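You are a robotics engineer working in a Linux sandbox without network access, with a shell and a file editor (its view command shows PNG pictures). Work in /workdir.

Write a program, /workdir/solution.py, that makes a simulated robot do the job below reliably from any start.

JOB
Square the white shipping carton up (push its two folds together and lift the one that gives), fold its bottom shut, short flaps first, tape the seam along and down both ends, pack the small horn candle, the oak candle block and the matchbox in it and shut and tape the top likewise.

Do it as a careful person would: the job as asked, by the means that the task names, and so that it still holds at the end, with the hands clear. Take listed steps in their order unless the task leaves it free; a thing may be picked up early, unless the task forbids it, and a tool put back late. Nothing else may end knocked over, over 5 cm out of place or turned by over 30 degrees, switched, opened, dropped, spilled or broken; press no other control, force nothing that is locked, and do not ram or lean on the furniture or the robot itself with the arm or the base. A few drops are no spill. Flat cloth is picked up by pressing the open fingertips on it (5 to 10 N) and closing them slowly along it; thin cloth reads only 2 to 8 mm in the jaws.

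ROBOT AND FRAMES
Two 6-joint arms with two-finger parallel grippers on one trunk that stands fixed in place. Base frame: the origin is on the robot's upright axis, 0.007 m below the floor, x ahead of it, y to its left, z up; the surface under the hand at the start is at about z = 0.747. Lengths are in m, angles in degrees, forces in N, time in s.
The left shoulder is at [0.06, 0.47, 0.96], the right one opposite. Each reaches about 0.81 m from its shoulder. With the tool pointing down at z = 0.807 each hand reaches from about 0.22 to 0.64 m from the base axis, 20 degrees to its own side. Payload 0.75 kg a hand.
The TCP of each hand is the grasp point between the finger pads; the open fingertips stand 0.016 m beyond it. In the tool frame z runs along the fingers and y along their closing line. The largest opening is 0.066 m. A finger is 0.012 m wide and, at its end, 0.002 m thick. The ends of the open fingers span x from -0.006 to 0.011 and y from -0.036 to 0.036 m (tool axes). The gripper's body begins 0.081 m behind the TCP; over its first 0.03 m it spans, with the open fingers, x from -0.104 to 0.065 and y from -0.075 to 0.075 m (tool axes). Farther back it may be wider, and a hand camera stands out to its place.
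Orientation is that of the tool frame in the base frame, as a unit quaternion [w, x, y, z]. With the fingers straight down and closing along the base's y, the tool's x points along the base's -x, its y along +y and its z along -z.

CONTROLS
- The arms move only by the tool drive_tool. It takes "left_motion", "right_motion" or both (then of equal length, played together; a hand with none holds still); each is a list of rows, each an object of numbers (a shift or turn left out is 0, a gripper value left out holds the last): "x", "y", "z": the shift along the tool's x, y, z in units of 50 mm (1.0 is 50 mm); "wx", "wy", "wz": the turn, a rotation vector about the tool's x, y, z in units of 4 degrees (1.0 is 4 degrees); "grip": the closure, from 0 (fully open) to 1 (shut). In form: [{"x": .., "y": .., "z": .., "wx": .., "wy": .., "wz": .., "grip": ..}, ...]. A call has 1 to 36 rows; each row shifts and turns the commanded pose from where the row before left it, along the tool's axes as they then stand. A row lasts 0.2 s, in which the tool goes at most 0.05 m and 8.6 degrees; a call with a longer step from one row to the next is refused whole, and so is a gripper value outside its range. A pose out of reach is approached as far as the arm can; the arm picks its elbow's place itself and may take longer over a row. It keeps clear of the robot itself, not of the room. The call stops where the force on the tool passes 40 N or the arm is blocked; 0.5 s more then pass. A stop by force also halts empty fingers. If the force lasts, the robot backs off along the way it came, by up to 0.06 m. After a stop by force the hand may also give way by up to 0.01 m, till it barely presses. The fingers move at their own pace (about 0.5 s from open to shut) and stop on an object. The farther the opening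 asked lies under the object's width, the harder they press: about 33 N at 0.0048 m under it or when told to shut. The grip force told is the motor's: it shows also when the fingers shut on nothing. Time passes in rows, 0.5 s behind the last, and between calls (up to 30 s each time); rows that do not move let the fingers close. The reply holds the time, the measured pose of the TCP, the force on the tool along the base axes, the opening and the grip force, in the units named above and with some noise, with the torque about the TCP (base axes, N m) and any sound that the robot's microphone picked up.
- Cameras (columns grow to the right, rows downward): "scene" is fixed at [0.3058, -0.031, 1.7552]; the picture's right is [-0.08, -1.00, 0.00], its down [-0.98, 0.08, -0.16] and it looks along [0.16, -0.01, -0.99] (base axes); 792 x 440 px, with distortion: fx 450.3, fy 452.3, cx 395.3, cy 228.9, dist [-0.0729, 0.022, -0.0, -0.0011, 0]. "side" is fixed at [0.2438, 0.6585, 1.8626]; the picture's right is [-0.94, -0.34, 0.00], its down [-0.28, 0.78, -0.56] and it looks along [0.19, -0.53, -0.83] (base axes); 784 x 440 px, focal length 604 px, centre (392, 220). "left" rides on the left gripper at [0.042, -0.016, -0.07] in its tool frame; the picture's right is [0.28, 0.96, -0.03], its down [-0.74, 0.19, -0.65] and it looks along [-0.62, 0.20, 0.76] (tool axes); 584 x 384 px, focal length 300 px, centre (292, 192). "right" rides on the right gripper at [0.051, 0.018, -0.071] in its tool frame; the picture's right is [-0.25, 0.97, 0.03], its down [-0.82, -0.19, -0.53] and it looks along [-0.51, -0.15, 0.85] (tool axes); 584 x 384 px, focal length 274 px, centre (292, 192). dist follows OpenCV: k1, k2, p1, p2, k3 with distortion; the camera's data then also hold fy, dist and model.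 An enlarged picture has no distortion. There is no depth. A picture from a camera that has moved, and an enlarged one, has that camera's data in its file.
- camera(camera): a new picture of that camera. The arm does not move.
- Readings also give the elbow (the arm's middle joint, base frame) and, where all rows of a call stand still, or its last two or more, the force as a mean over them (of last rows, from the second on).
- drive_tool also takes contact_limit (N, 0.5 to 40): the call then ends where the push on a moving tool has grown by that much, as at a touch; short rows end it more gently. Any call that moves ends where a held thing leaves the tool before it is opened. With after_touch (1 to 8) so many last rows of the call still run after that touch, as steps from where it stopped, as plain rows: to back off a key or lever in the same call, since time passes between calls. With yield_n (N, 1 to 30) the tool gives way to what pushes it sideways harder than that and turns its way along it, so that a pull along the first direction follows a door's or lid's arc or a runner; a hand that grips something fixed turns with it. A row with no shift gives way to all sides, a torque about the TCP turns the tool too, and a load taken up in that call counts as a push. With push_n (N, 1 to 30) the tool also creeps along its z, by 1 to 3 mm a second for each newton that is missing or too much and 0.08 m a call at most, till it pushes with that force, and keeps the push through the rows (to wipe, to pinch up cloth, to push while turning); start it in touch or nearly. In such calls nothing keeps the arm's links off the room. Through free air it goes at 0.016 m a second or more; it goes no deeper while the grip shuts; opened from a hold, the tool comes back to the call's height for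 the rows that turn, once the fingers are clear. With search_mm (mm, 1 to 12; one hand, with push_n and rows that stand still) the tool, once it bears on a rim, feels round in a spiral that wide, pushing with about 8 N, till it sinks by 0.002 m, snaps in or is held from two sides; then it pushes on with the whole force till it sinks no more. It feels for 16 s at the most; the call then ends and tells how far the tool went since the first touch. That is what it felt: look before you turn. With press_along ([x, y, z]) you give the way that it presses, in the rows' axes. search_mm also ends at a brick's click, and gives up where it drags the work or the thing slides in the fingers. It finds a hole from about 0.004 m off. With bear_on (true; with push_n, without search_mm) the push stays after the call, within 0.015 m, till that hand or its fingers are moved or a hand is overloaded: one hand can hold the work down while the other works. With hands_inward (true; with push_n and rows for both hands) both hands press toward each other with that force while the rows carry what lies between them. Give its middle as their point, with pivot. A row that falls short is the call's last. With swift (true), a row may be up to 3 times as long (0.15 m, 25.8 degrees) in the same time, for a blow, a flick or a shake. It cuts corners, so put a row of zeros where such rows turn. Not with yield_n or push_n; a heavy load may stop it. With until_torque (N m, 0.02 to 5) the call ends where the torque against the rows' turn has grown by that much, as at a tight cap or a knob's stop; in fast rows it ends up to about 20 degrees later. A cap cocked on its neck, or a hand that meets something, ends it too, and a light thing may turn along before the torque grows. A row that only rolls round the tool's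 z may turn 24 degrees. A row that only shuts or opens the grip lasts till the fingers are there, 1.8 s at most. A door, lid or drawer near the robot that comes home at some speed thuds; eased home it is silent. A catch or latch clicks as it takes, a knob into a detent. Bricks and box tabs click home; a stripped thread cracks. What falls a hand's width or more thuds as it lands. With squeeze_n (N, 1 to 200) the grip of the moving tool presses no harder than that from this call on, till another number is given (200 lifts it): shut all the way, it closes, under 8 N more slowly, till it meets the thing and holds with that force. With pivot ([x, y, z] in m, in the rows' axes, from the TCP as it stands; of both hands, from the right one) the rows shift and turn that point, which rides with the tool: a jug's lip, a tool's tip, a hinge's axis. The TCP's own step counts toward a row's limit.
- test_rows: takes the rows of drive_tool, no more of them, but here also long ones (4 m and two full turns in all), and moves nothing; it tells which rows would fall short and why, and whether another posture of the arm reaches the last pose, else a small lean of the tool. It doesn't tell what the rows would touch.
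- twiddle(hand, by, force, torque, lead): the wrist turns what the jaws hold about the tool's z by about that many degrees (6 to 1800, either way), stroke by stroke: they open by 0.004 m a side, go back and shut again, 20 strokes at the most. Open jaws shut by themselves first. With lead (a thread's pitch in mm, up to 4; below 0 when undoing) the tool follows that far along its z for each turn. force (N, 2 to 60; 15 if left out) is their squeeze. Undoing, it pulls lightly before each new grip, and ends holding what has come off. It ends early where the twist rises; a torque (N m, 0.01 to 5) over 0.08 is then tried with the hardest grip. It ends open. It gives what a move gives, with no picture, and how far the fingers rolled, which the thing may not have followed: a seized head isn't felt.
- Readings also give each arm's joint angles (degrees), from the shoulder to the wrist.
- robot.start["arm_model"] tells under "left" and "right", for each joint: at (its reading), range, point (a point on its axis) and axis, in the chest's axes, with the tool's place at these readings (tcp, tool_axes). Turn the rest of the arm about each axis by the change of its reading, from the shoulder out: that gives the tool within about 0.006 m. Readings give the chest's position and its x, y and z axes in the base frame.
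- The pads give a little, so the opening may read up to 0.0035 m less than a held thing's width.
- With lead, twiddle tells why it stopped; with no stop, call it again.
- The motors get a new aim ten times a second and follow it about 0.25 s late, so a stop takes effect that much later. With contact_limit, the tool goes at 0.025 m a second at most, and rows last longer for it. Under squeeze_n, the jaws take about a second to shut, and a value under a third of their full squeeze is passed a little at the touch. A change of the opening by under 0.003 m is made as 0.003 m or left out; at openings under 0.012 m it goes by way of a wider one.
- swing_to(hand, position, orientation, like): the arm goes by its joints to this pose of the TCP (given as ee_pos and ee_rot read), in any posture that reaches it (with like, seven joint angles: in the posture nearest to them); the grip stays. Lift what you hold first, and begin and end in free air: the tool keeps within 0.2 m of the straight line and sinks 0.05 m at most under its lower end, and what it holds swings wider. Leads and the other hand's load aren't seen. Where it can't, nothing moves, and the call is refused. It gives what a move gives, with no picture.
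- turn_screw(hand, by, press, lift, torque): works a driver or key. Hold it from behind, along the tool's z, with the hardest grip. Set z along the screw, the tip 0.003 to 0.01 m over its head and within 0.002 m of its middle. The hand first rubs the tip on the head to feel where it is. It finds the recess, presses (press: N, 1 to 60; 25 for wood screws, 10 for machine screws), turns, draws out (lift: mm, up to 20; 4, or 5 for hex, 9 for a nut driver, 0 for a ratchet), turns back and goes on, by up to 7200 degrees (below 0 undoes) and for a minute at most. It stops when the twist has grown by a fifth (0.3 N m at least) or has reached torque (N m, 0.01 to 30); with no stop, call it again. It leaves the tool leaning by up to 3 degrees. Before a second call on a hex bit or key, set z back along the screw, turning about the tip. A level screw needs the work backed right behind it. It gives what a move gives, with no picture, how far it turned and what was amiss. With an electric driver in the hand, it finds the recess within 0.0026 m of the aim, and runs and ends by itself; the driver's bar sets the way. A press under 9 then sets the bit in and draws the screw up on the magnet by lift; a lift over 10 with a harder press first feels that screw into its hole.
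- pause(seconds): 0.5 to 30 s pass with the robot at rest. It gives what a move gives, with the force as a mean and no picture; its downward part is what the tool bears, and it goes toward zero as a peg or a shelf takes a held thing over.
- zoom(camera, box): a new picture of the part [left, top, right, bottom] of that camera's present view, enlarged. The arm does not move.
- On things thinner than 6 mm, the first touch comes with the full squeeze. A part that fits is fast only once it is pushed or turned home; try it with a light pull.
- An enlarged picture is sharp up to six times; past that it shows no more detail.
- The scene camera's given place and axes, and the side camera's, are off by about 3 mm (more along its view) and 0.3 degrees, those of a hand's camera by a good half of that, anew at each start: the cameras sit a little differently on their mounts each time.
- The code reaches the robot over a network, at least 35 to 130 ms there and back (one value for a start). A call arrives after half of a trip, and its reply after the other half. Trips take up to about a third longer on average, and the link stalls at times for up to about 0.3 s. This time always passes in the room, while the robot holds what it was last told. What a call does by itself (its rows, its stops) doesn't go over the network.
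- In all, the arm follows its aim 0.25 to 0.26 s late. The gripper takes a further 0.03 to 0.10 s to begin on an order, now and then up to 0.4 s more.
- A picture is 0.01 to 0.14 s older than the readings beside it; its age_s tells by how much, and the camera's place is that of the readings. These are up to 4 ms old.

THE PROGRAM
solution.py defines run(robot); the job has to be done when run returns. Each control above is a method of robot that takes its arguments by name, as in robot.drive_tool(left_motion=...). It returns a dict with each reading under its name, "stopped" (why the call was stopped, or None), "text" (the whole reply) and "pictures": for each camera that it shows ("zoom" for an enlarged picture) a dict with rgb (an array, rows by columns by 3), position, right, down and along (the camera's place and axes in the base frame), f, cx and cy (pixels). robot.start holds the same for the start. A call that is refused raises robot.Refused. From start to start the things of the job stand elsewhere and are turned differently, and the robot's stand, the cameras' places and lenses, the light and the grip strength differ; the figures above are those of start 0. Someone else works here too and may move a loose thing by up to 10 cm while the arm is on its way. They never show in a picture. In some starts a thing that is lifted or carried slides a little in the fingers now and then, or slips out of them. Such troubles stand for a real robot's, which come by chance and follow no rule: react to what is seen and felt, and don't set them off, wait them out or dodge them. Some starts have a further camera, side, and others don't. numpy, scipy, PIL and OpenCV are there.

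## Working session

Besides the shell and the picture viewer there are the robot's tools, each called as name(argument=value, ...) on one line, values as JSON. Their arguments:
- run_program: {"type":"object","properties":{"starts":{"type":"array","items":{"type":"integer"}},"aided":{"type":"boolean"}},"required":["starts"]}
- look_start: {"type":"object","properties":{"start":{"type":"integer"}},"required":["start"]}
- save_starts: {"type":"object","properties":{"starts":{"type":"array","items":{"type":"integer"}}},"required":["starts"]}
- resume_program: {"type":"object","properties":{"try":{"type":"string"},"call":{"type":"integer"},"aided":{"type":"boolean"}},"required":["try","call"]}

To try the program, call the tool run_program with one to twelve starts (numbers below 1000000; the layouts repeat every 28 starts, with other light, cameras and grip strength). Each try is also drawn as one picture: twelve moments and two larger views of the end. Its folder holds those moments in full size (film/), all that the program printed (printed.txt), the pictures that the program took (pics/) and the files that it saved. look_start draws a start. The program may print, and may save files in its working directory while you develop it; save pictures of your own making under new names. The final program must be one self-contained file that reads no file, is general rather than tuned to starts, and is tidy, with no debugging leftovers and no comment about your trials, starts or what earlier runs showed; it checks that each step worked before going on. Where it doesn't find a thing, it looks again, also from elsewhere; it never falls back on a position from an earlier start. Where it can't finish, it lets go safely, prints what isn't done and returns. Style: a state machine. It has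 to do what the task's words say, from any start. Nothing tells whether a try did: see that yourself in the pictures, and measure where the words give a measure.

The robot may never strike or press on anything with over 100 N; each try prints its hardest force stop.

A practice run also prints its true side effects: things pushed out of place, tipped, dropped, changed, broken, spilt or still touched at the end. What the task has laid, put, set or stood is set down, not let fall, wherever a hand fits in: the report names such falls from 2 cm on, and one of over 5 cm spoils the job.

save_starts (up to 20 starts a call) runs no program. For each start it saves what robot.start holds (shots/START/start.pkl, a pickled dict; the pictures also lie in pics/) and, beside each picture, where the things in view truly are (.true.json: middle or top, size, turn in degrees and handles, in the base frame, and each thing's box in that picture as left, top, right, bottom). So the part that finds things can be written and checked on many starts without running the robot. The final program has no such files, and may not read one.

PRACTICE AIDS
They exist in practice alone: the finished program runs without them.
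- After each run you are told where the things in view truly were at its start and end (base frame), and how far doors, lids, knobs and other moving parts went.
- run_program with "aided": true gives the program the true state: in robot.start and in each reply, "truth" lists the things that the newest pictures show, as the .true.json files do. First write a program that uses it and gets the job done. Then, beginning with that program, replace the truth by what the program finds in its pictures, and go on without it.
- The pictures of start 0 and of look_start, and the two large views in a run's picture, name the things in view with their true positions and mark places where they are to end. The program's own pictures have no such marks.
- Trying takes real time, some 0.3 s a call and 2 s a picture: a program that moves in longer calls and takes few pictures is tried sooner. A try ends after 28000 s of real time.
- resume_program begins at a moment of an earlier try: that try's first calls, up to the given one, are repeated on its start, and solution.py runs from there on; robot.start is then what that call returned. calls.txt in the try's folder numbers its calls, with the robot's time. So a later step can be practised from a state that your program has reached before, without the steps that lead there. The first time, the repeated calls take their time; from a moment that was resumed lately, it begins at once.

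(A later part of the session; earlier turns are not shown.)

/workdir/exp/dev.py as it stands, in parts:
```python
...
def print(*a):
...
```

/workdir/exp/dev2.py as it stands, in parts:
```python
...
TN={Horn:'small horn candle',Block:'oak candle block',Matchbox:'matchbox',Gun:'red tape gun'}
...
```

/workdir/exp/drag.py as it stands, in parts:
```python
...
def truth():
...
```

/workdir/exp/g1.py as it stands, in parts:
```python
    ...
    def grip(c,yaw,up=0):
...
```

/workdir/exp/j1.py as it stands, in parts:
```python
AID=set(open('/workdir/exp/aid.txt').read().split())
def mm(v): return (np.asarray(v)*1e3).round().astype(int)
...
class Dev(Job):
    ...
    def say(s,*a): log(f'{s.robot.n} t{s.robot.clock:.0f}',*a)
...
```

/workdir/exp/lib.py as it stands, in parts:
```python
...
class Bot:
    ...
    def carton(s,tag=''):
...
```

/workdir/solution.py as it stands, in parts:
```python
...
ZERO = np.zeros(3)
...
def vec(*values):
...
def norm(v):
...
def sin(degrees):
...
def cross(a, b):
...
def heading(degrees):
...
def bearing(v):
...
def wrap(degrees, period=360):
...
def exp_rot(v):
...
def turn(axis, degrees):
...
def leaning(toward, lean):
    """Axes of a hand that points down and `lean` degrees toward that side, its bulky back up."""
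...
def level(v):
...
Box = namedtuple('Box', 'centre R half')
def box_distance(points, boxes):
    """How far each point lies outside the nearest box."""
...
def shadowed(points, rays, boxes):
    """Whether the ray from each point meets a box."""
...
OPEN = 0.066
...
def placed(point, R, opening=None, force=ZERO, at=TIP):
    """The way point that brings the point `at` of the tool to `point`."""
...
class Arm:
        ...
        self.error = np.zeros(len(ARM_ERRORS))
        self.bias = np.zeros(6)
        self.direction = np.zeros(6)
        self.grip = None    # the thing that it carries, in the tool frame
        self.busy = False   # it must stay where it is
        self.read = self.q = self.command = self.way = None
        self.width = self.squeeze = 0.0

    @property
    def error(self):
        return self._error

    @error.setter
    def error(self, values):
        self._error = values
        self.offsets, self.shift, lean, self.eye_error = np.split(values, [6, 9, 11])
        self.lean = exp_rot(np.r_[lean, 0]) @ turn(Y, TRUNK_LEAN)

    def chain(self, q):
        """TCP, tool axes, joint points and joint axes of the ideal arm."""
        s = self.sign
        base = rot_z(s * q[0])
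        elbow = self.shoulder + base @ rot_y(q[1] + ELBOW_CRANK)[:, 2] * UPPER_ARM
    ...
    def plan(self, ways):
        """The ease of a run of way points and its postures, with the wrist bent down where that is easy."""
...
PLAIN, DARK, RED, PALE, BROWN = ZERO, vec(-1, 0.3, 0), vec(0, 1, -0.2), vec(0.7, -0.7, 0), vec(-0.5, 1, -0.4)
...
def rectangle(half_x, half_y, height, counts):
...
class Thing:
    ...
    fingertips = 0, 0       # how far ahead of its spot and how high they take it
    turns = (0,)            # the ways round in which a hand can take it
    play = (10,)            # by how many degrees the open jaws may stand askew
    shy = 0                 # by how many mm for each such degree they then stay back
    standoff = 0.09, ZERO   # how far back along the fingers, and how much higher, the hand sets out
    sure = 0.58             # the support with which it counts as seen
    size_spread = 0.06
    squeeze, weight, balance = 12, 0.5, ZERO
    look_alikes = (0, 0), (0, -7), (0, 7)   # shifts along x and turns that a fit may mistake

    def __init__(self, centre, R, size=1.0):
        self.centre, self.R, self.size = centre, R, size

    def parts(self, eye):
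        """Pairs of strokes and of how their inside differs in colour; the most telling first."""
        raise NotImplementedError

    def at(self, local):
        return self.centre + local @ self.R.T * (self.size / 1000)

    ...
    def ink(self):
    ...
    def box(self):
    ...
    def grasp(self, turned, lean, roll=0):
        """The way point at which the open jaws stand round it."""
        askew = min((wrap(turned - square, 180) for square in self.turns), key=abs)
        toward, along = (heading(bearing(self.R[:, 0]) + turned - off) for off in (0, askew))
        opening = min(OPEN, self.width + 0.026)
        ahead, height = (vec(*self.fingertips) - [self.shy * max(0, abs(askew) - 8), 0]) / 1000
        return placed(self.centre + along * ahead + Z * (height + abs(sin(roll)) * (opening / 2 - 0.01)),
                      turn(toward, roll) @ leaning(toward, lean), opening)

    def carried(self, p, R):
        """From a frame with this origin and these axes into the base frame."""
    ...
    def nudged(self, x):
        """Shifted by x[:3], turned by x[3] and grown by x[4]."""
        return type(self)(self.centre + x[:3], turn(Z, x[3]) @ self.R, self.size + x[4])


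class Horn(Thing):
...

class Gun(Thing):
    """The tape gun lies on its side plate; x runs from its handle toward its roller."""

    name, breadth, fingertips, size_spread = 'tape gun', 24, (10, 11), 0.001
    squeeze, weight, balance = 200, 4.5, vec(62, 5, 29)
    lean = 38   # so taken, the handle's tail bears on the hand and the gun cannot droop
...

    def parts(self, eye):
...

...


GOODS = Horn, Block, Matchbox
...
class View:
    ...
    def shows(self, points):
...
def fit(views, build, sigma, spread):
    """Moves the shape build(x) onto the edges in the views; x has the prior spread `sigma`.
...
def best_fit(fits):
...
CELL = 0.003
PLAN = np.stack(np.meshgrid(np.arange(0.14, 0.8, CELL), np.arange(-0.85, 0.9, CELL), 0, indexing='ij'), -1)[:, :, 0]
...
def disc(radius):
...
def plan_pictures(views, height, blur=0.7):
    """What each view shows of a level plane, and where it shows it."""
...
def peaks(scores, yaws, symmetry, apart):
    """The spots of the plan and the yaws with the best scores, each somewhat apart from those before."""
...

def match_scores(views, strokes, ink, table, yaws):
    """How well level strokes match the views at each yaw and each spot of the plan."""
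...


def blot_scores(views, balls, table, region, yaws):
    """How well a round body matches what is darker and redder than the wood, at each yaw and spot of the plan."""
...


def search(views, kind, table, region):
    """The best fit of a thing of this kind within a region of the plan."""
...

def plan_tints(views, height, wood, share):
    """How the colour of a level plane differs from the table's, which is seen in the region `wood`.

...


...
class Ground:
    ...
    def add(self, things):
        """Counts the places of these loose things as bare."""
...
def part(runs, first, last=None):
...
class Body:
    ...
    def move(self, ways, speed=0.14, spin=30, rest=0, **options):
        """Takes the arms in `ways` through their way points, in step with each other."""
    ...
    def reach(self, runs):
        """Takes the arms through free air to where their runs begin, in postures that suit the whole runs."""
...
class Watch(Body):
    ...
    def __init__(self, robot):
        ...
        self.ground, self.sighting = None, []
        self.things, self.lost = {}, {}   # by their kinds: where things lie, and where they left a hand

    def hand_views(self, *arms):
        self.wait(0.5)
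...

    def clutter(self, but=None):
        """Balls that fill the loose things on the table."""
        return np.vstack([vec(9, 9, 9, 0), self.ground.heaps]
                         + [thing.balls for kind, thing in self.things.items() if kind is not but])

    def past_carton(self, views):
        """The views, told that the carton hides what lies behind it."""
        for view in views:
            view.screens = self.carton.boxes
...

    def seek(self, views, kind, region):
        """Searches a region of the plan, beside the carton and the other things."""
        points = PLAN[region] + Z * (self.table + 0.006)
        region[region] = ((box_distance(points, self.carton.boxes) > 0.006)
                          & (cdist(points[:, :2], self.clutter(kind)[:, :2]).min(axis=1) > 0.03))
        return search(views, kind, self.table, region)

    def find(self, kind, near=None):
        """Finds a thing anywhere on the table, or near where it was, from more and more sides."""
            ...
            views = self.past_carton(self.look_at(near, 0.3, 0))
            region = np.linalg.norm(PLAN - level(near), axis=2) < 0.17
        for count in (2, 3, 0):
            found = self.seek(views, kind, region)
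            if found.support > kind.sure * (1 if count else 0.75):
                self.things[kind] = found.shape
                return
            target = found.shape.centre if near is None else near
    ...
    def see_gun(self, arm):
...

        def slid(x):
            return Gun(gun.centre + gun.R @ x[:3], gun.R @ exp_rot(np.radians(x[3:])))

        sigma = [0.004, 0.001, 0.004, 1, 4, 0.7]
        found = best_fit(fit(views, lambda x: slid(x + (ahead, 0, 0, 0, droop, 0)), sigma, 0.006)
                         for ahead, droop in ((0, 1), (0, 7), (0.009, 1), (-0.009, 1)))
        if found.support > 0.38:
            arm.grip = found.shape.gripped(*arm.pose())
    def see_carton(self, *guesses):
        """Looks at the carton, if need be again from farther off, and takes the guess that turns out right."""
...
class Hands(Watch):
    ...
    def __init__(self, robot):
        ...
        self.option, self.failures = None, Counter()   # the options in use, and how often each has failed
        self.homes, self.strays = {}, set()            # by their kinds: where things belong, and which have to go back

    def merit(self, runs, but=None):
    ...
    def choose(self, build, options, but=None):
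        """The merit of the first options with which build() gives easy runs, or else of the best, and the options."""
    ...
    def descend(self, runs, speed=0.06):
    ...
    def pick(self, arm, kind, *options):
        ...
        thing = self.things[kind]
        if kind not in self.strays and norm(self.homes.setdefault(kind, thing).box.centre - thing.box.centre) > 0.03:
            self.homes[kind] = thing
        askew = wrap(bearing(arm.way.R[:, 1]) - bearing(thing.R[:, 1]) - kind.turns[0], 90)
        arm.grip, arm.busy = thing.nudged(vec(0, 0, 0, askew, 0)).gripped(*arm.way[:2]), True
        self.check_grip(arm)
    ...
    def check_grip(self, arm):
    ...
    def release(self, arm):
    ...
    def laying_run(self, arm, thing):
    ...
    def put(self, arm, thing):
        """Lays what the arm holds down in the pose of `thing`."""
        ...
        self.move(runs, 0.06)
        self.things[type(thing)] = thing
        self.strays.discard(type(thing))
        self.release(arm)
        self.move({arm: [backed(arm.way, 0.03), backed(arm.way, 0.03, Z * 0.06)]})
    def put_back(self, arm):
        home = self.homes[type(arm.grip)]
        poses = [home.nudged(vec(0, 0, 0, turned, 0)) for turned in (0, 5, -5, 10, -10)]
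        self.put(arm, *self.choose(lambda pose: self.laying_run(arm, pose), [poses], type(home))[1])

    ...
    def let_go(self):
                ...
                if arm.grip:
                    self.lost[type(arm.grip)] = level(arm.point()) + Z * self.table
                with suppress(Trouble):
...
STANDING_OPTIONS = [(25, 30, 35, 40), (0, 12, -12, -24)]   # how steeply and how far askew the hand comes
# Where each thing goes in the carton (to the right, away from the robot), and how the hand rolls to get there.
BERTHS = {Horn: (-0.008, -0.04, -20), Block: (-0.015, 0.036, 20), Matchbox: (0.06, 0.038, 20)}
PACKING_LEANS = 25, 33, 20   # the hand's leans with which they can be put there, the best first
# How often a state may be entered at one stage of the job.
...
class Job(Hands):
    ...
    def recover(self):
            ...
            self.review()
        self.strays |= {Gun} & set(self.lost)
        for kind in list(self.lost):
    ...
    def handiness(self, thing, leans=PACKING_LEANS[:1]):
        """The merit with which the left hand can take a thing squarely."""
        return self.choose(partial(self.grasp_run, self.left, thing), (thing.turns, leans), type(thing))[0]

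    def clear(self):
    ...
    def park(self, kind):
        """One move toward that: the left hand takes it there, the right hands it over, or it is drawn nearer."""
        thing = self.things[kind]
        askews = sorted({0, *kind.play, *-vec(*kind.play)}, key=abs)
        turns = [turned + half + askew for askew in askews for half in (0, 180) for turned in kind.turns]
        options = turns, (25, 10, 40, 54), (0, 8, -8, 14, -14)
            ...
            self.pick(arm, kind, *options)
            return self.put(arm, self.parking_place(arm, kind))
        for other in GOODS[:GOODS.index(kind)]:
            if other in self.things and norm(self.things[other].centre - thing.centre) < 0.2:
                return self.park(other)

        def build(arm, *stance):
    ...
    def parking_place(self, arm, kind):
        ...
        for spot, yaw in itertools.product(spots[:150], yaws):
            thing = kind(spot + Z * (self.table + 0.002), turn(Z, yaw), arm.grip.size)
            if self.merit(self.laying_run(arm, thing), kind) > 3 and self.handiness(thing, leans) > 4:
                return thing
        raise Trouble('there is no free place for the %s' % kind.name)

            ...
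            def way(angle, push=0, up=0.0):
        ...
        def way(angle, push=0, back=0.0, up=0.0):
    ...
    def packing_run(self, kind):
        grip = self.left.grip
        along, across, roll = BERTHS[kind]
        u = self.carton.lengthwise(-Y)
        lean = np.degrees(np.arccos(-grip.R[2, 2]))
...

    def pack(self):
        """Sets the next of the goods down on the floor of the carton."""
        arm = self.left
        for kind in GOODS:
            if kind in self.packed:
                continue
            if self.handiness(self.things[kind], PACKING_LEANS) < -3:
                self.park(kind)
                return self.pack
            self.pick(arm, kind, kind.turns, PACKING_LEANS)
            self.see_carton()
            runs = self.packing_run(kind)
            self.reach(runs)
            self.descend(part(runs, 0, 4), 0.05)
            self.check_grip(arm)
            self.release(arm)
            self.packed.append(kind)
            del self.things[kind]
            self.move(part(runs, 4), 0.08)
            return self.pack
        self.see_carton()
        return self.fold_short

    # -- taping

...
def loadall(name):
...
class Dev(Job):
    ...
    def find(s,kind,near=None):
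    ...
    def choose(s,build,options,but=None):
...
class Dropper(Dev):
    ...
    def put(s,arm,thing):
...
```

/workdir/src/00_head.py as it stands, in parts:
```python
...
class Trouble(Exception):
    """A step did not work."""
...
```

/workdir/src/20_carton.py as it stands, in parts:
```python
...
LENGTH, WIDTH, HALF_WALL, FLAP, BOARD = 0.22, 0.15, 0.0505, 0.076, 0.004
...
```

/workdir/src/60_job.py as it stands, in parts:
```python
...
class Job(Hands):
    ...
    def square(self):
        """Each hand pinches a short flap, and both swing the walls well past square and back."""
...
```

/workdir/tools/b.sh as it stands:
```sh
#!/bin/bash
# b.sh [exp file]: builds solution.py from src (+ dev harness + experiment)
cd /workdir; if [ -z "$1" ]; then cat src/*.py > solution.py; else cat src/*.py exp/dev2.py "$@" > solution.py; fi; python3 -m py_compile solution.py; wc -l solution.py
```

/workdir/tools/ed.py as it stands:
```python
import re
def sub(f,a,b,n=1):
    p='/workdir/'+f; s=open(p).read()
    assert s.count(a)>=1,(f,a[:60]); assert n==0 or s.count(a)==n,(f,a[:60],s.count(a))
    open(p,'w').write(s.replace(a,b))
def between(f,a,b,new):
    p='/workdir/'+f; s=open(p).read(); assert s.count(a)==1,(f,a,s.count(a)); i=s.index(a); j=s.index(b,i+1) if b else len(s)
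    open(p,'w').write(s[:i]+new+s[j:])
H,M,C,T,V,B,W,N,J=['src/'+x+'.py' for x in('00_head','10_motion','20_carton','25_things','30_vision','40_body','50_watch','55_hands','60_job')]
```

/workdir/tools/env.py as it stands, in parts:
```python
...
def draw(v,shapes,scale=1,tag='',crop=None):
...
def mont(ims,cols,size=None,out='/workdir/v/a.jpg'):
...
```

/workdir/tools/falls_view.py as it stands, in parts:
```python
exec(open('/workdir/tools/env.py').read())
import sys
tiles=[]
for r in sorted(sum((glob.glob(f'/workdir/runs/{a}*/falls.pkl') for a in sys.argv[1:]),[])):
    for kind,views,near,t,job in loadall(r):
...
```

View /workdir/v/a.jpg

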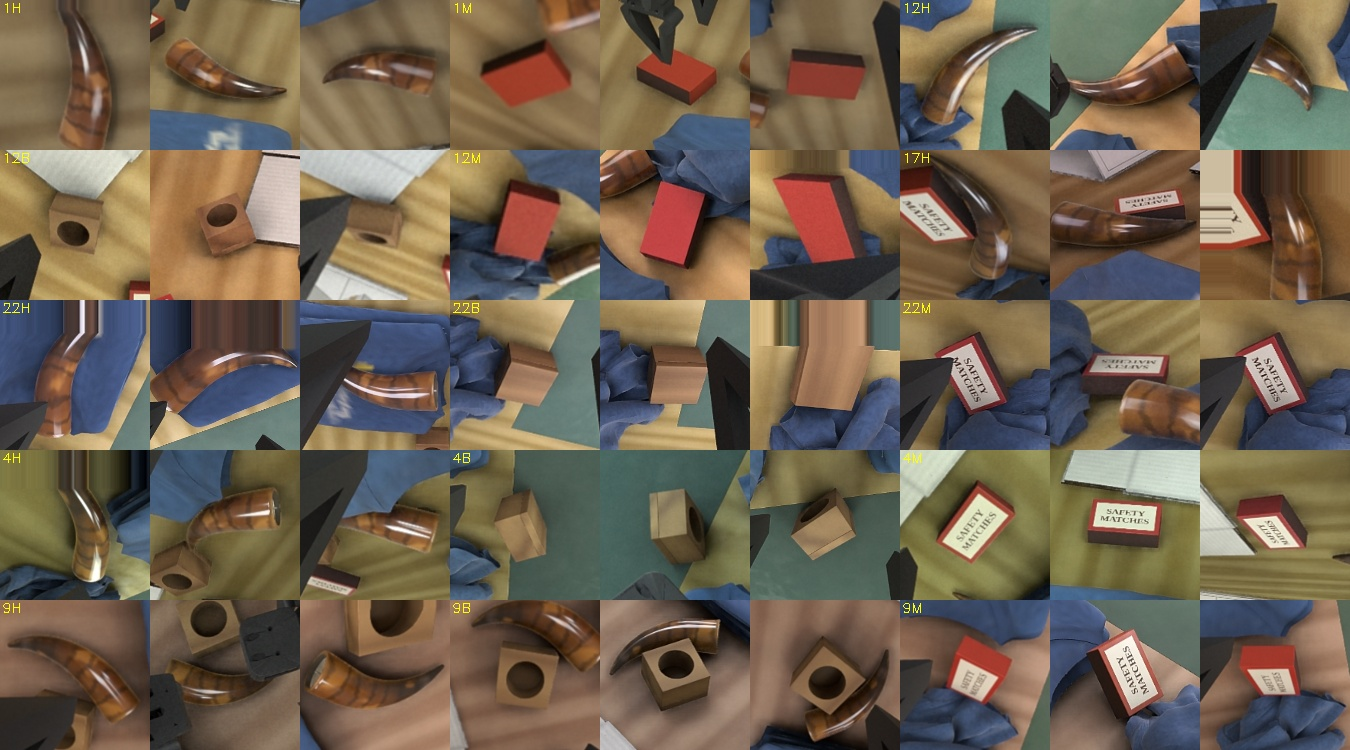

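```bash
cd /workdir && sed -n 97,127p solution.py; sed -n 52,64p solution.py; cat > /tmp/e1.py <<'E'
exec(open('/workdir/tools/ed.py').read())
sub(T,'''    look_alikes = (0, 0), (0, -7), (0, 7)   # shifts along x and turns that a fit may mistake
''','''    look_alikes = (0, 0), (0, -7), (0, 7)   # shifts along x and turns that a fit may mistake
    heel = 0                # by how many degrees it is heeled over when it is put down, so that it comes to lie flat
''')
sub(T,'''    def at(self, local):
''','''    @property
    def kind(self):
        """Its class, whatever face it lies on."""
        return next(kind for kind in GOODS + (Gun,) if isinstance(self, kind))

    def at(self, local):
''')
sub(T,'''        toward, along = (heading(bearing(self.R[:, 0]) + turned - off) for off in (0, askew))
        opening = min(OPEN, self.width + 0.026)
''','''        toward, opening = heading(turned), min(OPEN, self.width + 0.026)
''')
sub(T,'''        return placed(self.centre + along * ahead + Z * (height + abs(sin(roll)) * (opening / 2 - 0.01)),
                      turn(toward, roll) @ leaning(toward, lean), opening)
''','''        point = heading(turned - askew) * ahead + Z * (height + abs(sin(roll)) * (opening / 2 - 0.01))
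        return placed(self.centre + self.R @ point, self.R @ turn(toward, roll) @ leaning(toward, lean), opening)
''')
sub(T,'''turn(Z, x[3]) @ self.R, self.size + x[4])
''','''self.R @ turn(Z, x[3]), self.size + x[4])

    def slid(self, x):
        """Shifted along its own axes by x[:3] and turned about them by x[3:]."""
        return type(self)(self.centre + self.R @ x[:3], self.R @ exp_rot(np.radians(x[3:])), self.size)
''')
sub(T,'''class Gun(Thing):
''','''class FlippedHorn(Horn):
    turns, shell = (8,), Horn.shell * (1, -1, 1, 1)
    look_alikes = [(slide, -turned) for slide, turned in Horn.look_alikes]


class Tumbled(Thing):
    """A box-shaped thing that has fallen on another face, and is known by its edges alone."""

    length = height = 0

    def parts(self, eye):
        top, foot = (rectangle(self.length / 2, self.breadth / 2, z, [3, 3]) for z in (self.height, 0))
        corners = vec(self.length, self.breadth, 0) * [(x, y, 0) for x in (-0.5, 0.5) for y in (-0.5, 0.5)]
        uprights = np.linspace(corners + Z * 3, corners + Z * (self.height - 3), 5, axis=1)
        return [(top, PLAIN), (foot, PLAIN), (uprights, PLAIN)]

    def visible(self, strokes, eye):
        core = Box(self.at(Z * self.height / 2), self.R, vec(self.length, self.breadth, self.height) * self.size / 2050)
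        return ~shadowed(strokes[:, 2], eye - strokes[:, 2], [core])


class UpturnedBlock(Tumbled, Block):
    length, height = 54, 36


class EdgewiseBlock(Tumbled, Block):
    symmetry, length, breadth, height, fingertips, turns = 180, 54, 36, 54, (10, 20), (0, 180)
    play = (20,)
    shell = np.array([(x, 0, z, 20) for x in (-9, 9) for z in (18, 36)])


class UpturnedMatchbox(Tumbled, Matchbox):
    length, height = 75, 22


class EdgewiseMatchbox(Tumbled, Matchbox):
    length, breadth, height, fingertips, heel = 75, 22, 48, (-8, 24), 35
    shell = np.array([(x, 0, z, 13) for x in (-27, -9, 9, 27) for z in (11, 37)])


class Gun(Thing):
''')
between(W,'''
        def slid(x):''','''        if found.support > 0.38''','''        sigma = [0.004, 0.001, 0.004, 1, 4, 0.7]
        found = best_fit(fit(views, lambda x: gun.slid(x + (ahead, 0, 0, 0, droop, 0)), sigma, 0.006)
                         for ahead, droop in ((0, 1), (0, 7), (0.009, 1), (-0.009, 1)))
''')
E
python3 /tmp/e1.py; cat > exp/fall1.py <<'E'
def edge_scores(views, strokes, table, yaws):
    """How well level strokes match edges of any colour in the views, at each yaw and each spot of the plan."""
    total, weight = 0, 1.0
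    for colours, shown in plan_pictures(views, table + strokes[..., 2].mean()):
        dx, dy = np.gradient(cv2.GaussianBlur(colours, (0, 0), 0.8), axis=(0, 1))
        doubled = np.sum((dx + 1j * dy) ** 2, axis=2)
        shown = cv2.erode(shown, disc(0.009))
        total = total + doubled * shown / (np.abs(doubled) + CC ** 2)
        weight = weight + shown
    field = total / weight
    inward = np.cross(Z, strokes[:, -1] - strokes[:, 0])
    inward = np.repeat(inward / np.linalg.norm(inward, axis=1)[:, None], 5, axis=0)
    half = int(np.linalg.norm(strokes, axis=2).max() / CELL) + 2
    scores = []
    for yaw in yaws:
        Q = turn(Z, yaw)
        stencil = np.zeros((2 * half + 1, 2 * half + 1), np.complex64)
        spots = np.round(strokes.reshape(-1, 3) @ Q.T / CELL).astype(int) + half
        np.add.at(stencil, (spots[:, 0], spots[:, 1]), (inward @ Q.T @ (1, 1j, 0)) ** 2)
        scores.append(sum(cv2.filter2D(part(field), -1, part(stencil)) for part in (np.real, np.imag)))
    return np.array(scores, np.float32)
CC=.05
def search_fallen(views, thing, table, region):
    found=[]
    for form, up in itertools.product([thing.kind] + thing.kind.__subclasses__(), (0, 0.018, 0.04)):
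        yaws = np.arange(0, form.symmetry, 9)
        model=form(ZERO, np.eye(3), thing.size)
        scores=edge_scores(views, model.at(model.parts(Z*9000)[0][0]), table+up, yaws)
        for i,(centre, yaw) in enumerate(itertools.islice(peaks(scores*region, yaws, form.symmetry, 30), 5)):
            guess=form(centre+Z*(table+up), turn(Z,yaw), thing.size)
            for sp in (.009,.004):
                f=fit(views, guess.slid, [0.012]*3+[15]*3, sp); guess=f.shape
            found.append((f,(form.__name__[:4],up,i)))
    found.sort(key=lambda f:-f[0].support)
    return found
E
cat > tools/falls_test.py <<'E'
exec(open('/workdir/tools/env.py').read()); exec(open('/workdir/exp/fall1.py').read())
ims=[]
for r in sorted(sum((glob.glob(f'/workdir/runs/{a}*/falls.pkl') for a in sys.argv[1:]),[])):
    for kind,views,near,t,job in loadall(r):
        t0=time.time(); F=search_fallen(views,job.things[kind],job.table,np.linalg.norm(PLAN-level(near),axis=2)<.2); f=F[0][0]; s=f.shape
        c=vec(*t['centre'])+job.off; tag=r.split('start')[1].split('/')[0]+kind.__name__[0]
        wrong=[g for g,_ in F if norm(g.shape.box.centre-s.box.centre)>.012]
        print(tag,type(s).__name__,f'{f.support:.2f}/{f.count} wrong {wrong[0].support:.2f}/{wrong[0].count}',((s.box.centre-c)*1e3).round(),'tilt',round(np.degrees(np.arccos(s.R[2,2]))),t['tilt'],'up',round(1e3*(s.centre[2]-job.table)),[(round(g.support,2),*k) for g,k in F[:3]].__repr__().replace('np.float64','').replace(' ',''),round(time.time()-t0))
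        vs=[v for v in views if v.shows(c[None,None]).all()]
        ims+=[draw(v,[s],min(3,1000*norm(c-v.eye)/v.focal[0]),tag,170) for v in (vs[0],vs[len(vs)//3],vs[-1])]
mont(ims,9)
E
python3 tools/falls_test.py 088
```

```text
def level(v):
    return v * (X + Y)


Box = namedtuple('Box', 'centre R half')


def box_distance(points, boxes):
    """How far each point lies outside the nearest box."""
    centres, axes, halves = (np.array(part) for part in zip(*boxes))
    local = np.einsum('pbi,bij->pbj', points[:, None] - centres, axes)
    beyond = np.abs(local) - halves
    return (np.linalg.norm(np.maximum(beyond, 0), axis=2) + np.minimum(beyond.max(axis=2), 0)).min(axis=1)


def shadowed(points, rays, boxes):
    """Whether the ray from each point meets a box."""
    centres, axes, halves = (np.array(part) for part in zip(*boxes))
    local = np.einsum('pbi,bij->pbj', points[:, None] - centres, axes)
    way = np.einsum('pi,bij->pbj', rays, axes) + 1e-12
    enter, leave = -local / way - halves / np.abs(way), -local / way + halves / np.abs(way)
    return np.any(np.maximum(enter.max(axis=2), 0) < leave.min(axis=2), axis=1)


def ball_gap(a, b):
    return float((cdist(a[:, :3], b[:, :3]) - a[:, 3:] - b[:, 3]).min())


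def box_gap(balls, boxes):
    return float((box_distance(balls[:, :3], boxes) - balls[:, 3]).min()) if boxes else 1.0


def cross(a, b):
    return vec(a[1] * b[2] - a[2] * b[1], a[2] * b[0] - a[0] * b[2], a[0] * b[1] - a[1] * b[0])


def heading(degrees):
    return vec(cos(degrees), sin(degrees), 0)


def bearing(v):
    return float(np.degrees(np.arctan2(v[1], v[0])))


1H FlippedHorn 0.77/116 wrong 0.43/114 [ 6. -4.  9.] tilt 2 86 up 2 [((0.77),'Flip',0.018,1),((0.77),'Flip',0,0),((0.43),'Flip',0,2)] 13
1M UpturnedMatchbox 0.68/85 wrong 0.35/60 [-1.  1. -0.] tilt 1 180 up -1 [((0.68),'Uptu',0,0),((0.68),'Uptu',0.018,3),((0.68),'Uptu',0,2)] 14
12H Horn 0.70/144 wrong 0.48/147 [ 6. -3.  7.] tilt 2 85 up 0 [((0.7),'Horn',0,0),((0.7),'Horn',0,1),((0.48),'Horn',0.018,0)] 14
12B Block 0.70/204 wrong 0.50/152 [-1.  1.  4.] tilt 13 12 up 6 [((0.7),'Bloc',0.018,1),((0.7),'Bloc',0,0),((0.7),'Bloc',0,1)] 14
12M UpturnedMatchbox 0.72/78 wrong 0.44/86 [-0.  1. -2.] tilt 13 169 up 5 [((0.72),'Uptu',0.018,2),((0.72),'Uptu',0,0),((0.72),'Uptu',0,2)] 13
17H FlippedHorn 0.44/82 wrong 0.34/127 [-6. -8.  6.] tilt 15 86 up -5 [((0.44),'Flip',0,1),((0.34),'Flip',0.018,1),((0.34),'Flip',0.04,1)] 14
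22H Horn 0.66/68 wrong 0.63/63 [9. 3. 7.] tilt 2 86 up 42 [((0.66),'Horn',0.018,3),((0.65),'Horn',0.04,0),((0.64),'Horn',0.018,0)] 11
22B UpturnedBlock 0.81/97 wrong 0.45/118 [1. 0. 3.] tilt 7 174 up 3 [((0.81),'Uptu',0,0),((0.81),'Uptu',0,1),((0.81),'Uptu',0.018,0)] 11
22M Matchbox 0.80/186 wrong 0.45/52 [ 1. -0.  0.] tilt 9 9 up 7 [((0.8),'Matc',0,0),((0.8),'Matc',0.018,0),((0.8),'Matc',0,1)] 13
4H FlippedHorn 0.69/104 wrong 0.47/111 [9. 6. 8.] tilt 0 86 up 1 [((0.69),'Flip',0,4),((0.68),'Flip',0.018,0),((0.68),'Flip',0,0)] 15
4B EdgewiseBlock 0.75/165 wrong 0.42/153 [ 1. -2.  0.] tilt 0 90 up 1 [((0.75),'Edge',0,0),((0.42),'Uptu',0.018,1),((0.37),'Bloc',0.018,3)] 13
4M Matchbox 0.88/240 wrong 0.36/240 [-0. -1. -0.] tilt 1 0 up -1 [((0.88),'Matc',0,3),((0.88),'Matc',0,1),((0.88),'Matc',0,0)] 15
9H FlippedHorn 0.63/136 wrong 0.36/92 [7. 4. 9.] tilt 4 86 up 2 [((0.63),'Flip',0,0),((0.62),'Flip',0,2),((0.62),'Flip',0.018,0)] 14
9B Block 0.67/224 wrong 0.45/161 [-0.  0.  5.] tilt 0 0 up 1 [((0.67),'Bloc',0.018,1),((0.67),'Bloc',0.018,4),((0.67),'Bloc',0,1)] 14
9M UpturnedMatchbox 0.44/175 wrong 0.37/214 [-5.  2. -9.] tilt 16 35 up 13 [((0.44),'Uptu',0.018,2),((0.38),'Uptu',0,0),((0.37),'Matc',0.04,2)] 14
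```

View /workdir/v/a.jpg

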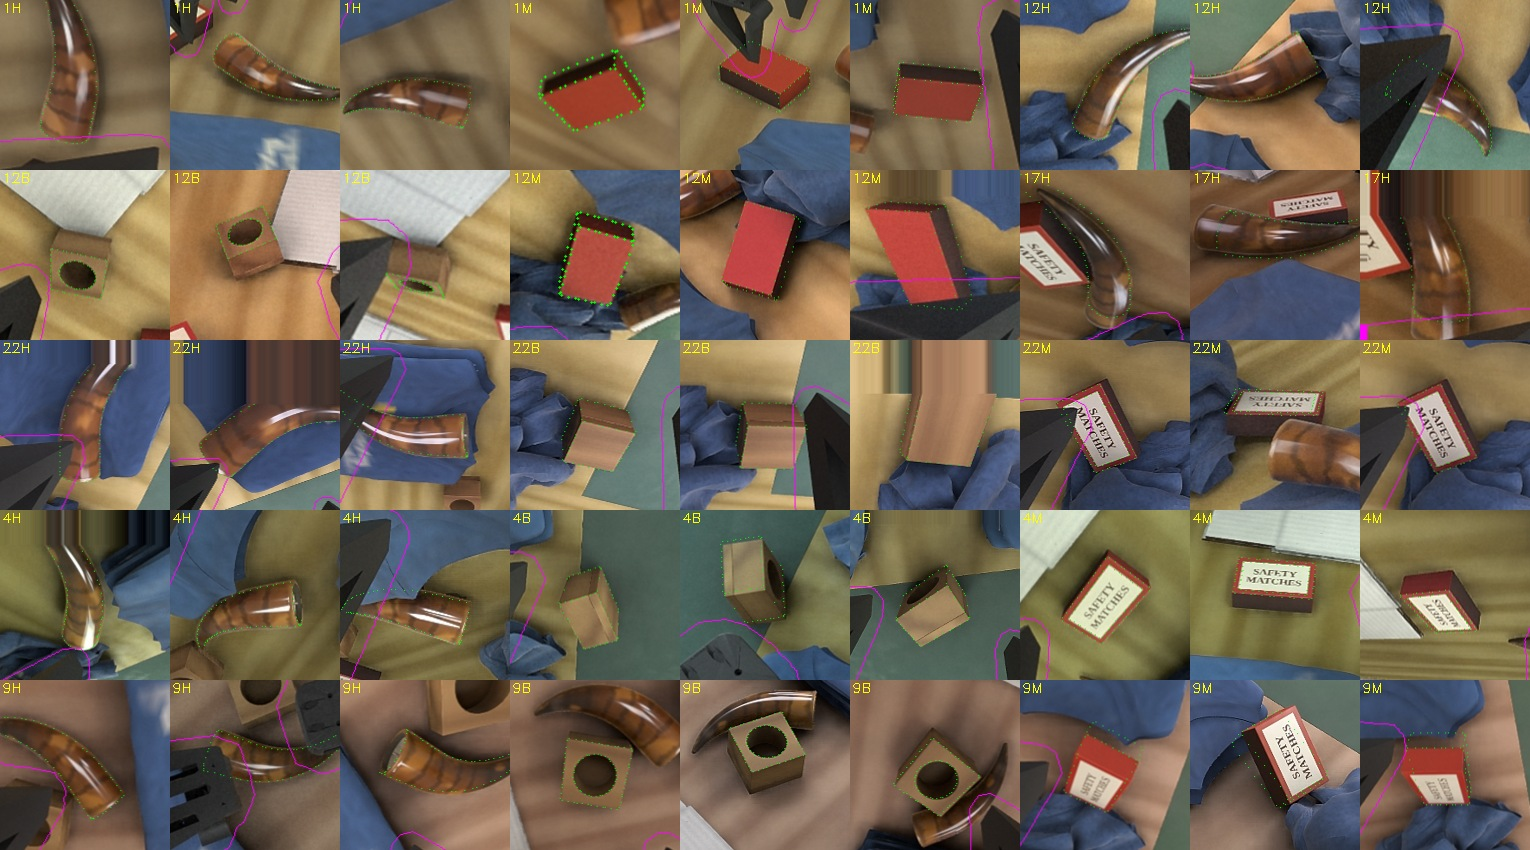

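```bash
cd /workdir && sed -n 391,404p solution.py; cat > /tmp/e2.py <<'E'
exec(open('/workdir/tools/ed.py').read())
between(V,'def match_scores(','def blot_scores(','''def edge_field(colours, ink):
    """How clear the edges of a picture are and which way they face, as complex numbers.

    For plain ink the angles are doubled, so that either side may be the inside.
    """
    if ink is PLAIN:
        dx, dy = np.gradient(cv2.GaussianBlur(colours, (0, 0), 0.9), axis=(0, 1))
        doubled = np.sum((dx + 1j * dy) ** 2, axis=2)
        return doubled / (np.abs(doubled) + 0.0025)
    inked = cv2.morphologyEx(colours @ ink.astype(np.float32), cv2.MORPH_CLOSE, disc(0.006))
    dx, dy = np.gradient(cv2.GaussianBlur(inked, (0, 0), 0.9))
    return (dx + 1j * dy) / (np.hypot(dx, dy) + 0.06)


def match_scores(views, strokes, ink, table, yaws):
    """How well level strokes match the views at each yaw and each spot of the plan."""
    total, weight = 0, 1.0
    for colours, shown in plan_pictures(views, table + strokes[..., 2].mean()):
        shown = cv2.erode(shown, disc(0.009))
        total, weight = total + edge_field(colours, ink) * shown, weight + shown
    field = total / weight
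    inward = np.cross(Z, strokes[:, -1] - strokes[:, 0])
    inward = np.repeat(inward / np.linalg.norm(inward, axis=1)[:, None], 5, axis=0)
    half = int(np.linalg.norm(strokes, axis=2).max() / CELL) + 2
    scores = []
    for yaw in yaws:
        Q = turn(Z, yaw)
        stencil = np.zeros((2 * half + 1, 2 * half + 1), np.complex64)
        spots = np.round(strokes.reshape(-1, 3) @ Q.T / CELL).astype(int) + half
        facing = (inward @ Q.T @ (1, 1j, 0)) ** (2 if ink is PLAIN else 1)
        np.add.at(stencil, (spots[:, 0], spots[:, 1]), facing / len(inward))
        scores.append(cv2.filter2D(field.real, -1, stencil.real) + cv2.filter2D(field.imag, -1, stencil.imag))
    return np.array(scores, np.float32)


''')
sub(V,'def plan_tints(','''def fit_loosely(views, thing):
    """Fits a thing in its height and its tilt as well."""
    for spread in (0.009, 0.004):
        found = fit(views, thing.slid, [0.012] * 3 + [15] * 3, spread)
        thing = found.shape
    return found


def search_fallen(views, thing, table, region):
    """The best fit of a thing that may have come to lie on any face, aslant, or on something else."""
    guesses = []
    for form, height in itertools.product([thing.kind] + thing.kind.__subclasses__(), table + vec(0, 0.018, 0.04)):
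        yaws, model = np.arange(0, form.symmetry, 9), form(ZERO, np.eye(3), thing.size)
        scores = match_scores(views, model.at(model.parts(Z * 9000)[0][0]), PLAIN, height, yaws)
        guesses += [model.carried(centre + Z * height, turn(Z, yaw))
                    for centre, yaw in itertools.islice(peaks(scores * region, yaws, form.symmetry, 30), 5)]
    steps = np.diag([0.014, 0.01, 0.01, 20, 20, 12])
    for _ in range(3):
        found = max((fit_loosely(views, guess) for guess in guesses), key=lambda f: f.support * min(f.count, 40))
        guesses = [found.shape] + [found.shape.slid(step) for step in np.vstack([steps, -steps])]
    return found


def plan_tints(''')
sub(W,'''   # by their kinds: where things lie, and where they left a hand
''','''   # by their kinds: where things lie, and where they left a hand
        self.strays = set()               # the kinds of those that lie where they fell
''')
between(W,'    def clutter(','    def past_carton(','''    def clutter(self, but=None):
        """Balls that fill the shirts and the loose things, but for one thing and the cloth that it has fallen on."""
        heaps = self.ground.heaps
        if but in self.strays:
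            heaps = heaps[np.linalg.norm(heaps[:, :2] - self.things[but].centre[:2], axis=1) > 0.075]
        return np.vstack([vec(9, 9, 9, 0), heaps] + [self.things[kind].balls for kind in set(self.things) - {but}])

''')
sub(W,'''        region[region] = ((box_distance(points, self.carton.boxes) > 0.006)
                          & (cdist(points[:, :2], self.clutter(kind)[:, :2]).min(axis=1) > 0.03))
        return search(views, kind, self.table, region)
''','''        free = region.copy()
        free[region] = ((box_distance(points, self.carton.boxes) > 0.006)
                        & (cdist(points[:, :2], self.clutter(kind)[:, :2]).min(axis=1) > 0.03))
        return search(views, kind, self.table, free)
''')
sub(W,'''axis=2) < 0.17
''','''axis=2) < 0.2
''')
sub(W,'''            found = self.seek(views, kind, region)
''','''            found = self.seek(views, kind, region)
            if found.support < kind.sure and near is not None and count != 2:
                found = best_fit([found, search_fallen(views, self.things[kind], self.table, region)])
''')
sub(N,'''        self.homes, self.strays = {}, set()            # by their kinds: where things belong, and which have to go back
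''','''        self.homes = {}                                # by their kinds: where things are put back
''')
sub(N,'''        if kind not in self.strays and norm(self.homes.setdefault(kind, thing).box.centre - thing.box.centre) > 0.03:
            self.homes[kind] = thing
        askew = wrap(bearing(arm.way.R[:, 1]) - bearing(thing.R[:, 1]) - kind.turns[0], 90)
''','''        moved = norm(self.homes.setdefault(kind, thing).box.centre - thing.box.centre) > 0.03
        if kind in GOODS or moved and kind not in self.strays:
            self.homes[kind] = thing
        askew = wrap(bearing(arm.way.R[:, 1] @ thing.R) - thing.turns[0], 90)
''')
sub(N,'''        self.things[type(thing)] = thing
        self.strays.discard(type(thing))
''','''        self.things[thing.kind] = thing
        self.strays.discard(thing.kind)
''')
sub(N,'self.homes[type(arm.grip)]','self.homes[arm.grip.kind]')
sub(N,'[poses], type(home))','[poses], home.kind)')
sub(N,'self.lost[type(arm.grip)]','self.lost[arm.grip.kind]')
sub(J,'self.strays |= {Gun} & set(self.lost)','self.strays.update(self.lost)')
sub(J,'''        """The merit with which the left hand can take a thing squarely."""
        return self.choose(partial(self.grasp_run, self.left, thing), (thing.turns, leans), type(thing))[0]
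''','''        """The merit with which the left hand can take a thing squarely, so as to pack it."""
        merit = self.choose(partial(self.grasp_run, self.left, thing), (thing.turns, leans), thing.kind)[0]
        return merit - thing.heel
''')
sub(J,'''        askews = sorted({0, *kind.play, *-vec(*kind.play)}, key=abs)
''','''        askews = sorted({0, *thing.play, *-vec(*thing.play)}, key=abs)
''')
sub(J,'for turned in kind.turns]','for turned in thing.turns]')
sub(J,'''            return self.put(arm, self.parking_place(arm, kind))
''','''            self.put(arm, self.parking_place(arm, kind))
            if thing.heel:
                self.find(kind, self.things[kind].centre)
            return
''')
sub(J,'''            thing = kind(spot + Z * (self.table + 0.002), turn(Z, yaw), arm.grip.size)
            if self.merit(self.laying_run(arm, thing), kind) > 3 and self.handiness(thing, leans) > 4:
                return thing
''','''            thing = type(arm.grip)(spot + Z * (self.table + 0.002), turn(Z, yaw), arm.grip.size)
            for heel in {thing.heel, -thing.heel}:
                laid = thing.slid(vec(0, 0, sin(thing.heel) * thing.width / 2, heel, 0, 0))
                if self.merit(self.laying_run(arm, laid), kind) > 3 and self.handiness(thing, leans) > 4 - thing.heel:
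                    return laid
''')
sub(J,'''        along, across, roll = BERTHS[kind]
''','''        along, across, roll = vec(*BERTHS[kind]) * ((1, -1, -1) if type(self.homes[Horn]) is FlippedHorn else 1)
''')
sub(J,'''and how the hand rolls to get there.
''','''and how the hand rolls to get there.
# If the horn lies on its other side, all is mirrored.
''')
between(J,'    def pack(self):','    # -- taping','''    def pack(self):
        """Sets the next of the goods down on the floor of the carton."""
        kind = next((kind for kind in GOODS if kind not in self.packed), None)
        if kind is None:
            self.see_carton()
            return self.fold_short
        arm, thing = self.left, self.things[kind]
        if self.handiness(thing, PACKING_LEANS) > -3:
            self.pick(arm, kind, thing.turns, PACKING_LEANS)
            self.see_carton()
            runs = self.packing_run(kind)
            self.reach(runs)
            self.descend(part(runs, 0, 4), 0.05)
            self.check_grip(arm)
            self.release(arm)
            self.packed.append(self.things.pop(kind).kind)
            self.move(part(runs, 4), 0.08)
        elif self.carton.surrounds(thing.centre):
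            self.packed.append(self.things.pop(kind).kind)
        else:
            self.park(kind)
        return self.pack

''')
E
python3 /tmp/e2.py; grep -n "def lengthwise" -B8 -A12 src/20_carton.py
```

```text
class Carton:
    """The tube of four walls with its eight flaps.

    Its x runs along the long walls and its z toward the bottom flaps; `corner` is the
    angle between its walls.
    """

    ink = vec(0.5, -0.4, -0.8)

    def __init__(self, centre, R, corner, folds=None):
        self.centre, self.R, self.corner = centre, R, corner
        self.folds = np.zeros((2, 4)) if folds is None else np.array(folds, float)

    @staticmethod
98-
99-    def tumbled(self):
100-        """The shapes in which it may come to rest after a mishap."""
101-        if self.folds.max() > 60:
102-            return [self.rolled(degrees) for degrees in (180, 90, 270)]
103-        return ([Carton(self.centre, np.eye(3), corner) for corner in (26, 90, 60, 125, 154)]
104-                + [Carton.lying(self.centre, 0, corner) for corner in (26, FLAT_CORNER, 14, 60, 90)])
105-
106:    def lengthwise(self, direction):
107-        """Its long axis, by the end that points more in that direction."""
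108-        return unit(level(self.R[:, 0])) * np.sign(self.R[:, 0] @ direction)
109-
110-    def corners(self):
111-        long = self.R[:, 0] * LENGTH / 2
112-        short = self.R @ heading(self.corner) * WIDTH / 2
113-        return self.centre + np.array([-long - short, long - short, long + short, short - long])
114-
115-    @property
116-    def upper(self):
117-        return BOTTOM if self.R[2, 2] > 0 else TOP
118-
```

```bash
cd /workdir && cat > /tmp/e3.py <<'E'
exec(open('/workdir/tools/ed.py').read())
sub(C,'''    @property
    def upper(self):''','''    def surrounds(self, point):
        """Whether a point lies within its walls, once they are square."""
        return np.all(np.abs((point - self.centre) @ self.R[:, :2]) < (LENGTH / 2, WIDTH / 2))

    @property
    def upper(self):''')
sub(J,'            if thing.heel:\n','            if self.things[kind].heel:\n')
E
python3 /tmp/e3.py; cat > tools/falls_test.py <<'E'
exec(open('/workdir/tools/env.py').read())
ims=[]
for r in sorted(sum((glob.glob(f'/workdir/runs/{a}*/falls.pkl') for a in sys.argv[1:]),[])):
    for kind,views,near,t,job in loadall(r):
        c=vec(*t['centre'])+job.off; tag=r.split('start')[1].split('/')[0]+kind.__name__[0]; region=np.linalg.norm(PLAN-level(near),axis=2)<.2; job.strays={kind}; o=[]
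        for n in (len(views)-5,len(views)-3,len(views)):
            f=job.seek(views[:n],kind,region); o.append(round(float(f.support),2))
            if f.support<kind.sure and n>len(views)-5: f=best_fit([f,search_fallen(views[:n],job.things[kind],job.table,region)]); o.append(f'g{f.support:.2f}')
            if f.support>kind.sure: break
        s=f.shape
        print(tag,type(s).__name__,o,f.count,((s.box.centre-c)*1e3).round(),'tilt',round(np.degrees(np.arccos(min(1,s.R[2,2])))),t['tilt'],'up',round(1e3*(s.centre[2]-job.table)),flush=True)
        vs=[v for v in views if v.shows(c[None,None]).all()]
        ims+=[draw(v,[s],min(3,1000*norm(c-v.eye)/v.focal[0]),tag,170) for v in (vs[0],vs[len(vs)//3],vs[-1])]
mont(ims,9)
E
python3 tools/falls_test.py 088_start1 > /tmp/a.txt & python3 tools/falls_test.py 088_start2 088_start4 088_start9; wait; cat /tmp/a.txt
```

```text
22H Horn [0.55, 0.43, 'g0.73'] 32 [5. 2. 9.] tilt 5 86 up 44
22B UpturnedBlock [0.47, 0.47, 'g0.79'] 62 [1. 0. 3.] tilt 7 174 up 3
22M Matchbox [0.49, 0.42, 'g0.79'] 123 [ 0. -1.  1.] tilt 9 9 up 7
4H FlippedHorn [0.28, 0.29, 'g0.68'] 61 [ 7.  6. 11.] tilt 7 86 up 2
4B EdgewiseBlock [0.23, 0.23, 'g0.72'] 102 [ 1. -2. -1.] tilt 0 90 up 0
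4M Matchbox [0.91] 90 [-0. -1. -0.] tilt 0 0 up -1
9H FlippedHorn [0.3, 0.31, 'g0.68'] 90 [8. 4. 8.] tilt 2 86 up 2
9B Block [0.78] 84 [-0.  0.  4.] tilt 0 0 up 0
9M UpturnedMatchbox [0.42, 0.35, 'g0.68'] 115 [-1.  1. -1.] tilt 36 35 up 23
1H FlippedHorn [0.28, 0.29, 'g0.77'] 68 [ 6. -4.  9.] tilt 2 86 up 2
1M UpturnedMatchbox [0.21, 0.17, 'g0.68'] 56 [-2.  1. -0.] tilt 0 180 up -1
12H Horn [0.6] 62 [ 8. -8.  5.] tilt 0 85 up -1
12B Block [0.35, 0.36, 'g0.70'] 137 [-1.  1.  4.] tilt 13 12 up 6
12M UpturnedMatchbox [0.27, 0.23, 'g0.79'] 55 [ 1.  1. -3.] tilt 14 169 up 4
17H FlippedHorn [0.29, 0.24, 'g0.46', 0.27, 'g0.44'] 73 [-14. -29.  -3.] tilt 21 86 up -6
```

```bash
cd /workdir && cat > exp/k2.py <<'E'

class Dropper(Dev):
    fuse=None; done=()
    def reach(s,runs):
        g=next((a.grip for a in runs if a.grip is not None),None); n=int(os.getcwd().split('start')[-1])
        if g is not None and g.kind in GOODS and 'drop_'+s.state in AID and (s.state,g.name) not in s.done and n<300:
            s.done+=((s.state,g.name),); s.fuse=int(np.random.default_rng(n*7+len(s.done)).integers(0,14))
        try: super().reach(runs)
        finally: s.fuse=None
    def play(s,steps,**k):
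        arm=next(iter(steps))
        if s.fuse is not None and arm.grip is not None:
            L=steps[arm]
            if s.fuse<len(L):
                w=min(OPEN,arm.width+.012); f=s.fuse; s.fuse=None
                s.say('  DROP',arm.grip.name,f,mm(L[f][1].p))
                super().play({arm:L[:f]+[(q,y._replace(opening=w)) for q,y in L[f:f+2]]},squeeze_n=200)
                raise Trouble('dropped')
            s.fuse-=len(L)
        super().play(steps,**k)
    def thing_note(s,tag,kind):
        t=s.robot.truth.get(TN[kind]); a=s.things[kind]; d=t and mm(a.box.centre-vec(*t['centre'])-s.off)
        if kind is not Gun and (tag=='refind' or t and norm(d)>(17 if kind is Horn else 7)): s.say(' ',tag,type(a).__name__,mm(a.centre-Z*s.table),round(bearing(a.R[:,0])),d,'tilt',round(np.degrees(np.arccos(min(1,a.R[2,2])))),t and t['tilt'])
Dev=Dropper
E
echo "drop_clear stop_align" > exp/aid.txt; bash tools/b.sh; python3 tools/smoke2.py 3 | tail -2; bash tools/b.sh exp/j1.py exp/k2.py
```

```text
2562 solution.py
The carton is packed, shut and taped.
hash 8648bb33ec4a8f1faa684d319147e7c4
2767 solution.py
```

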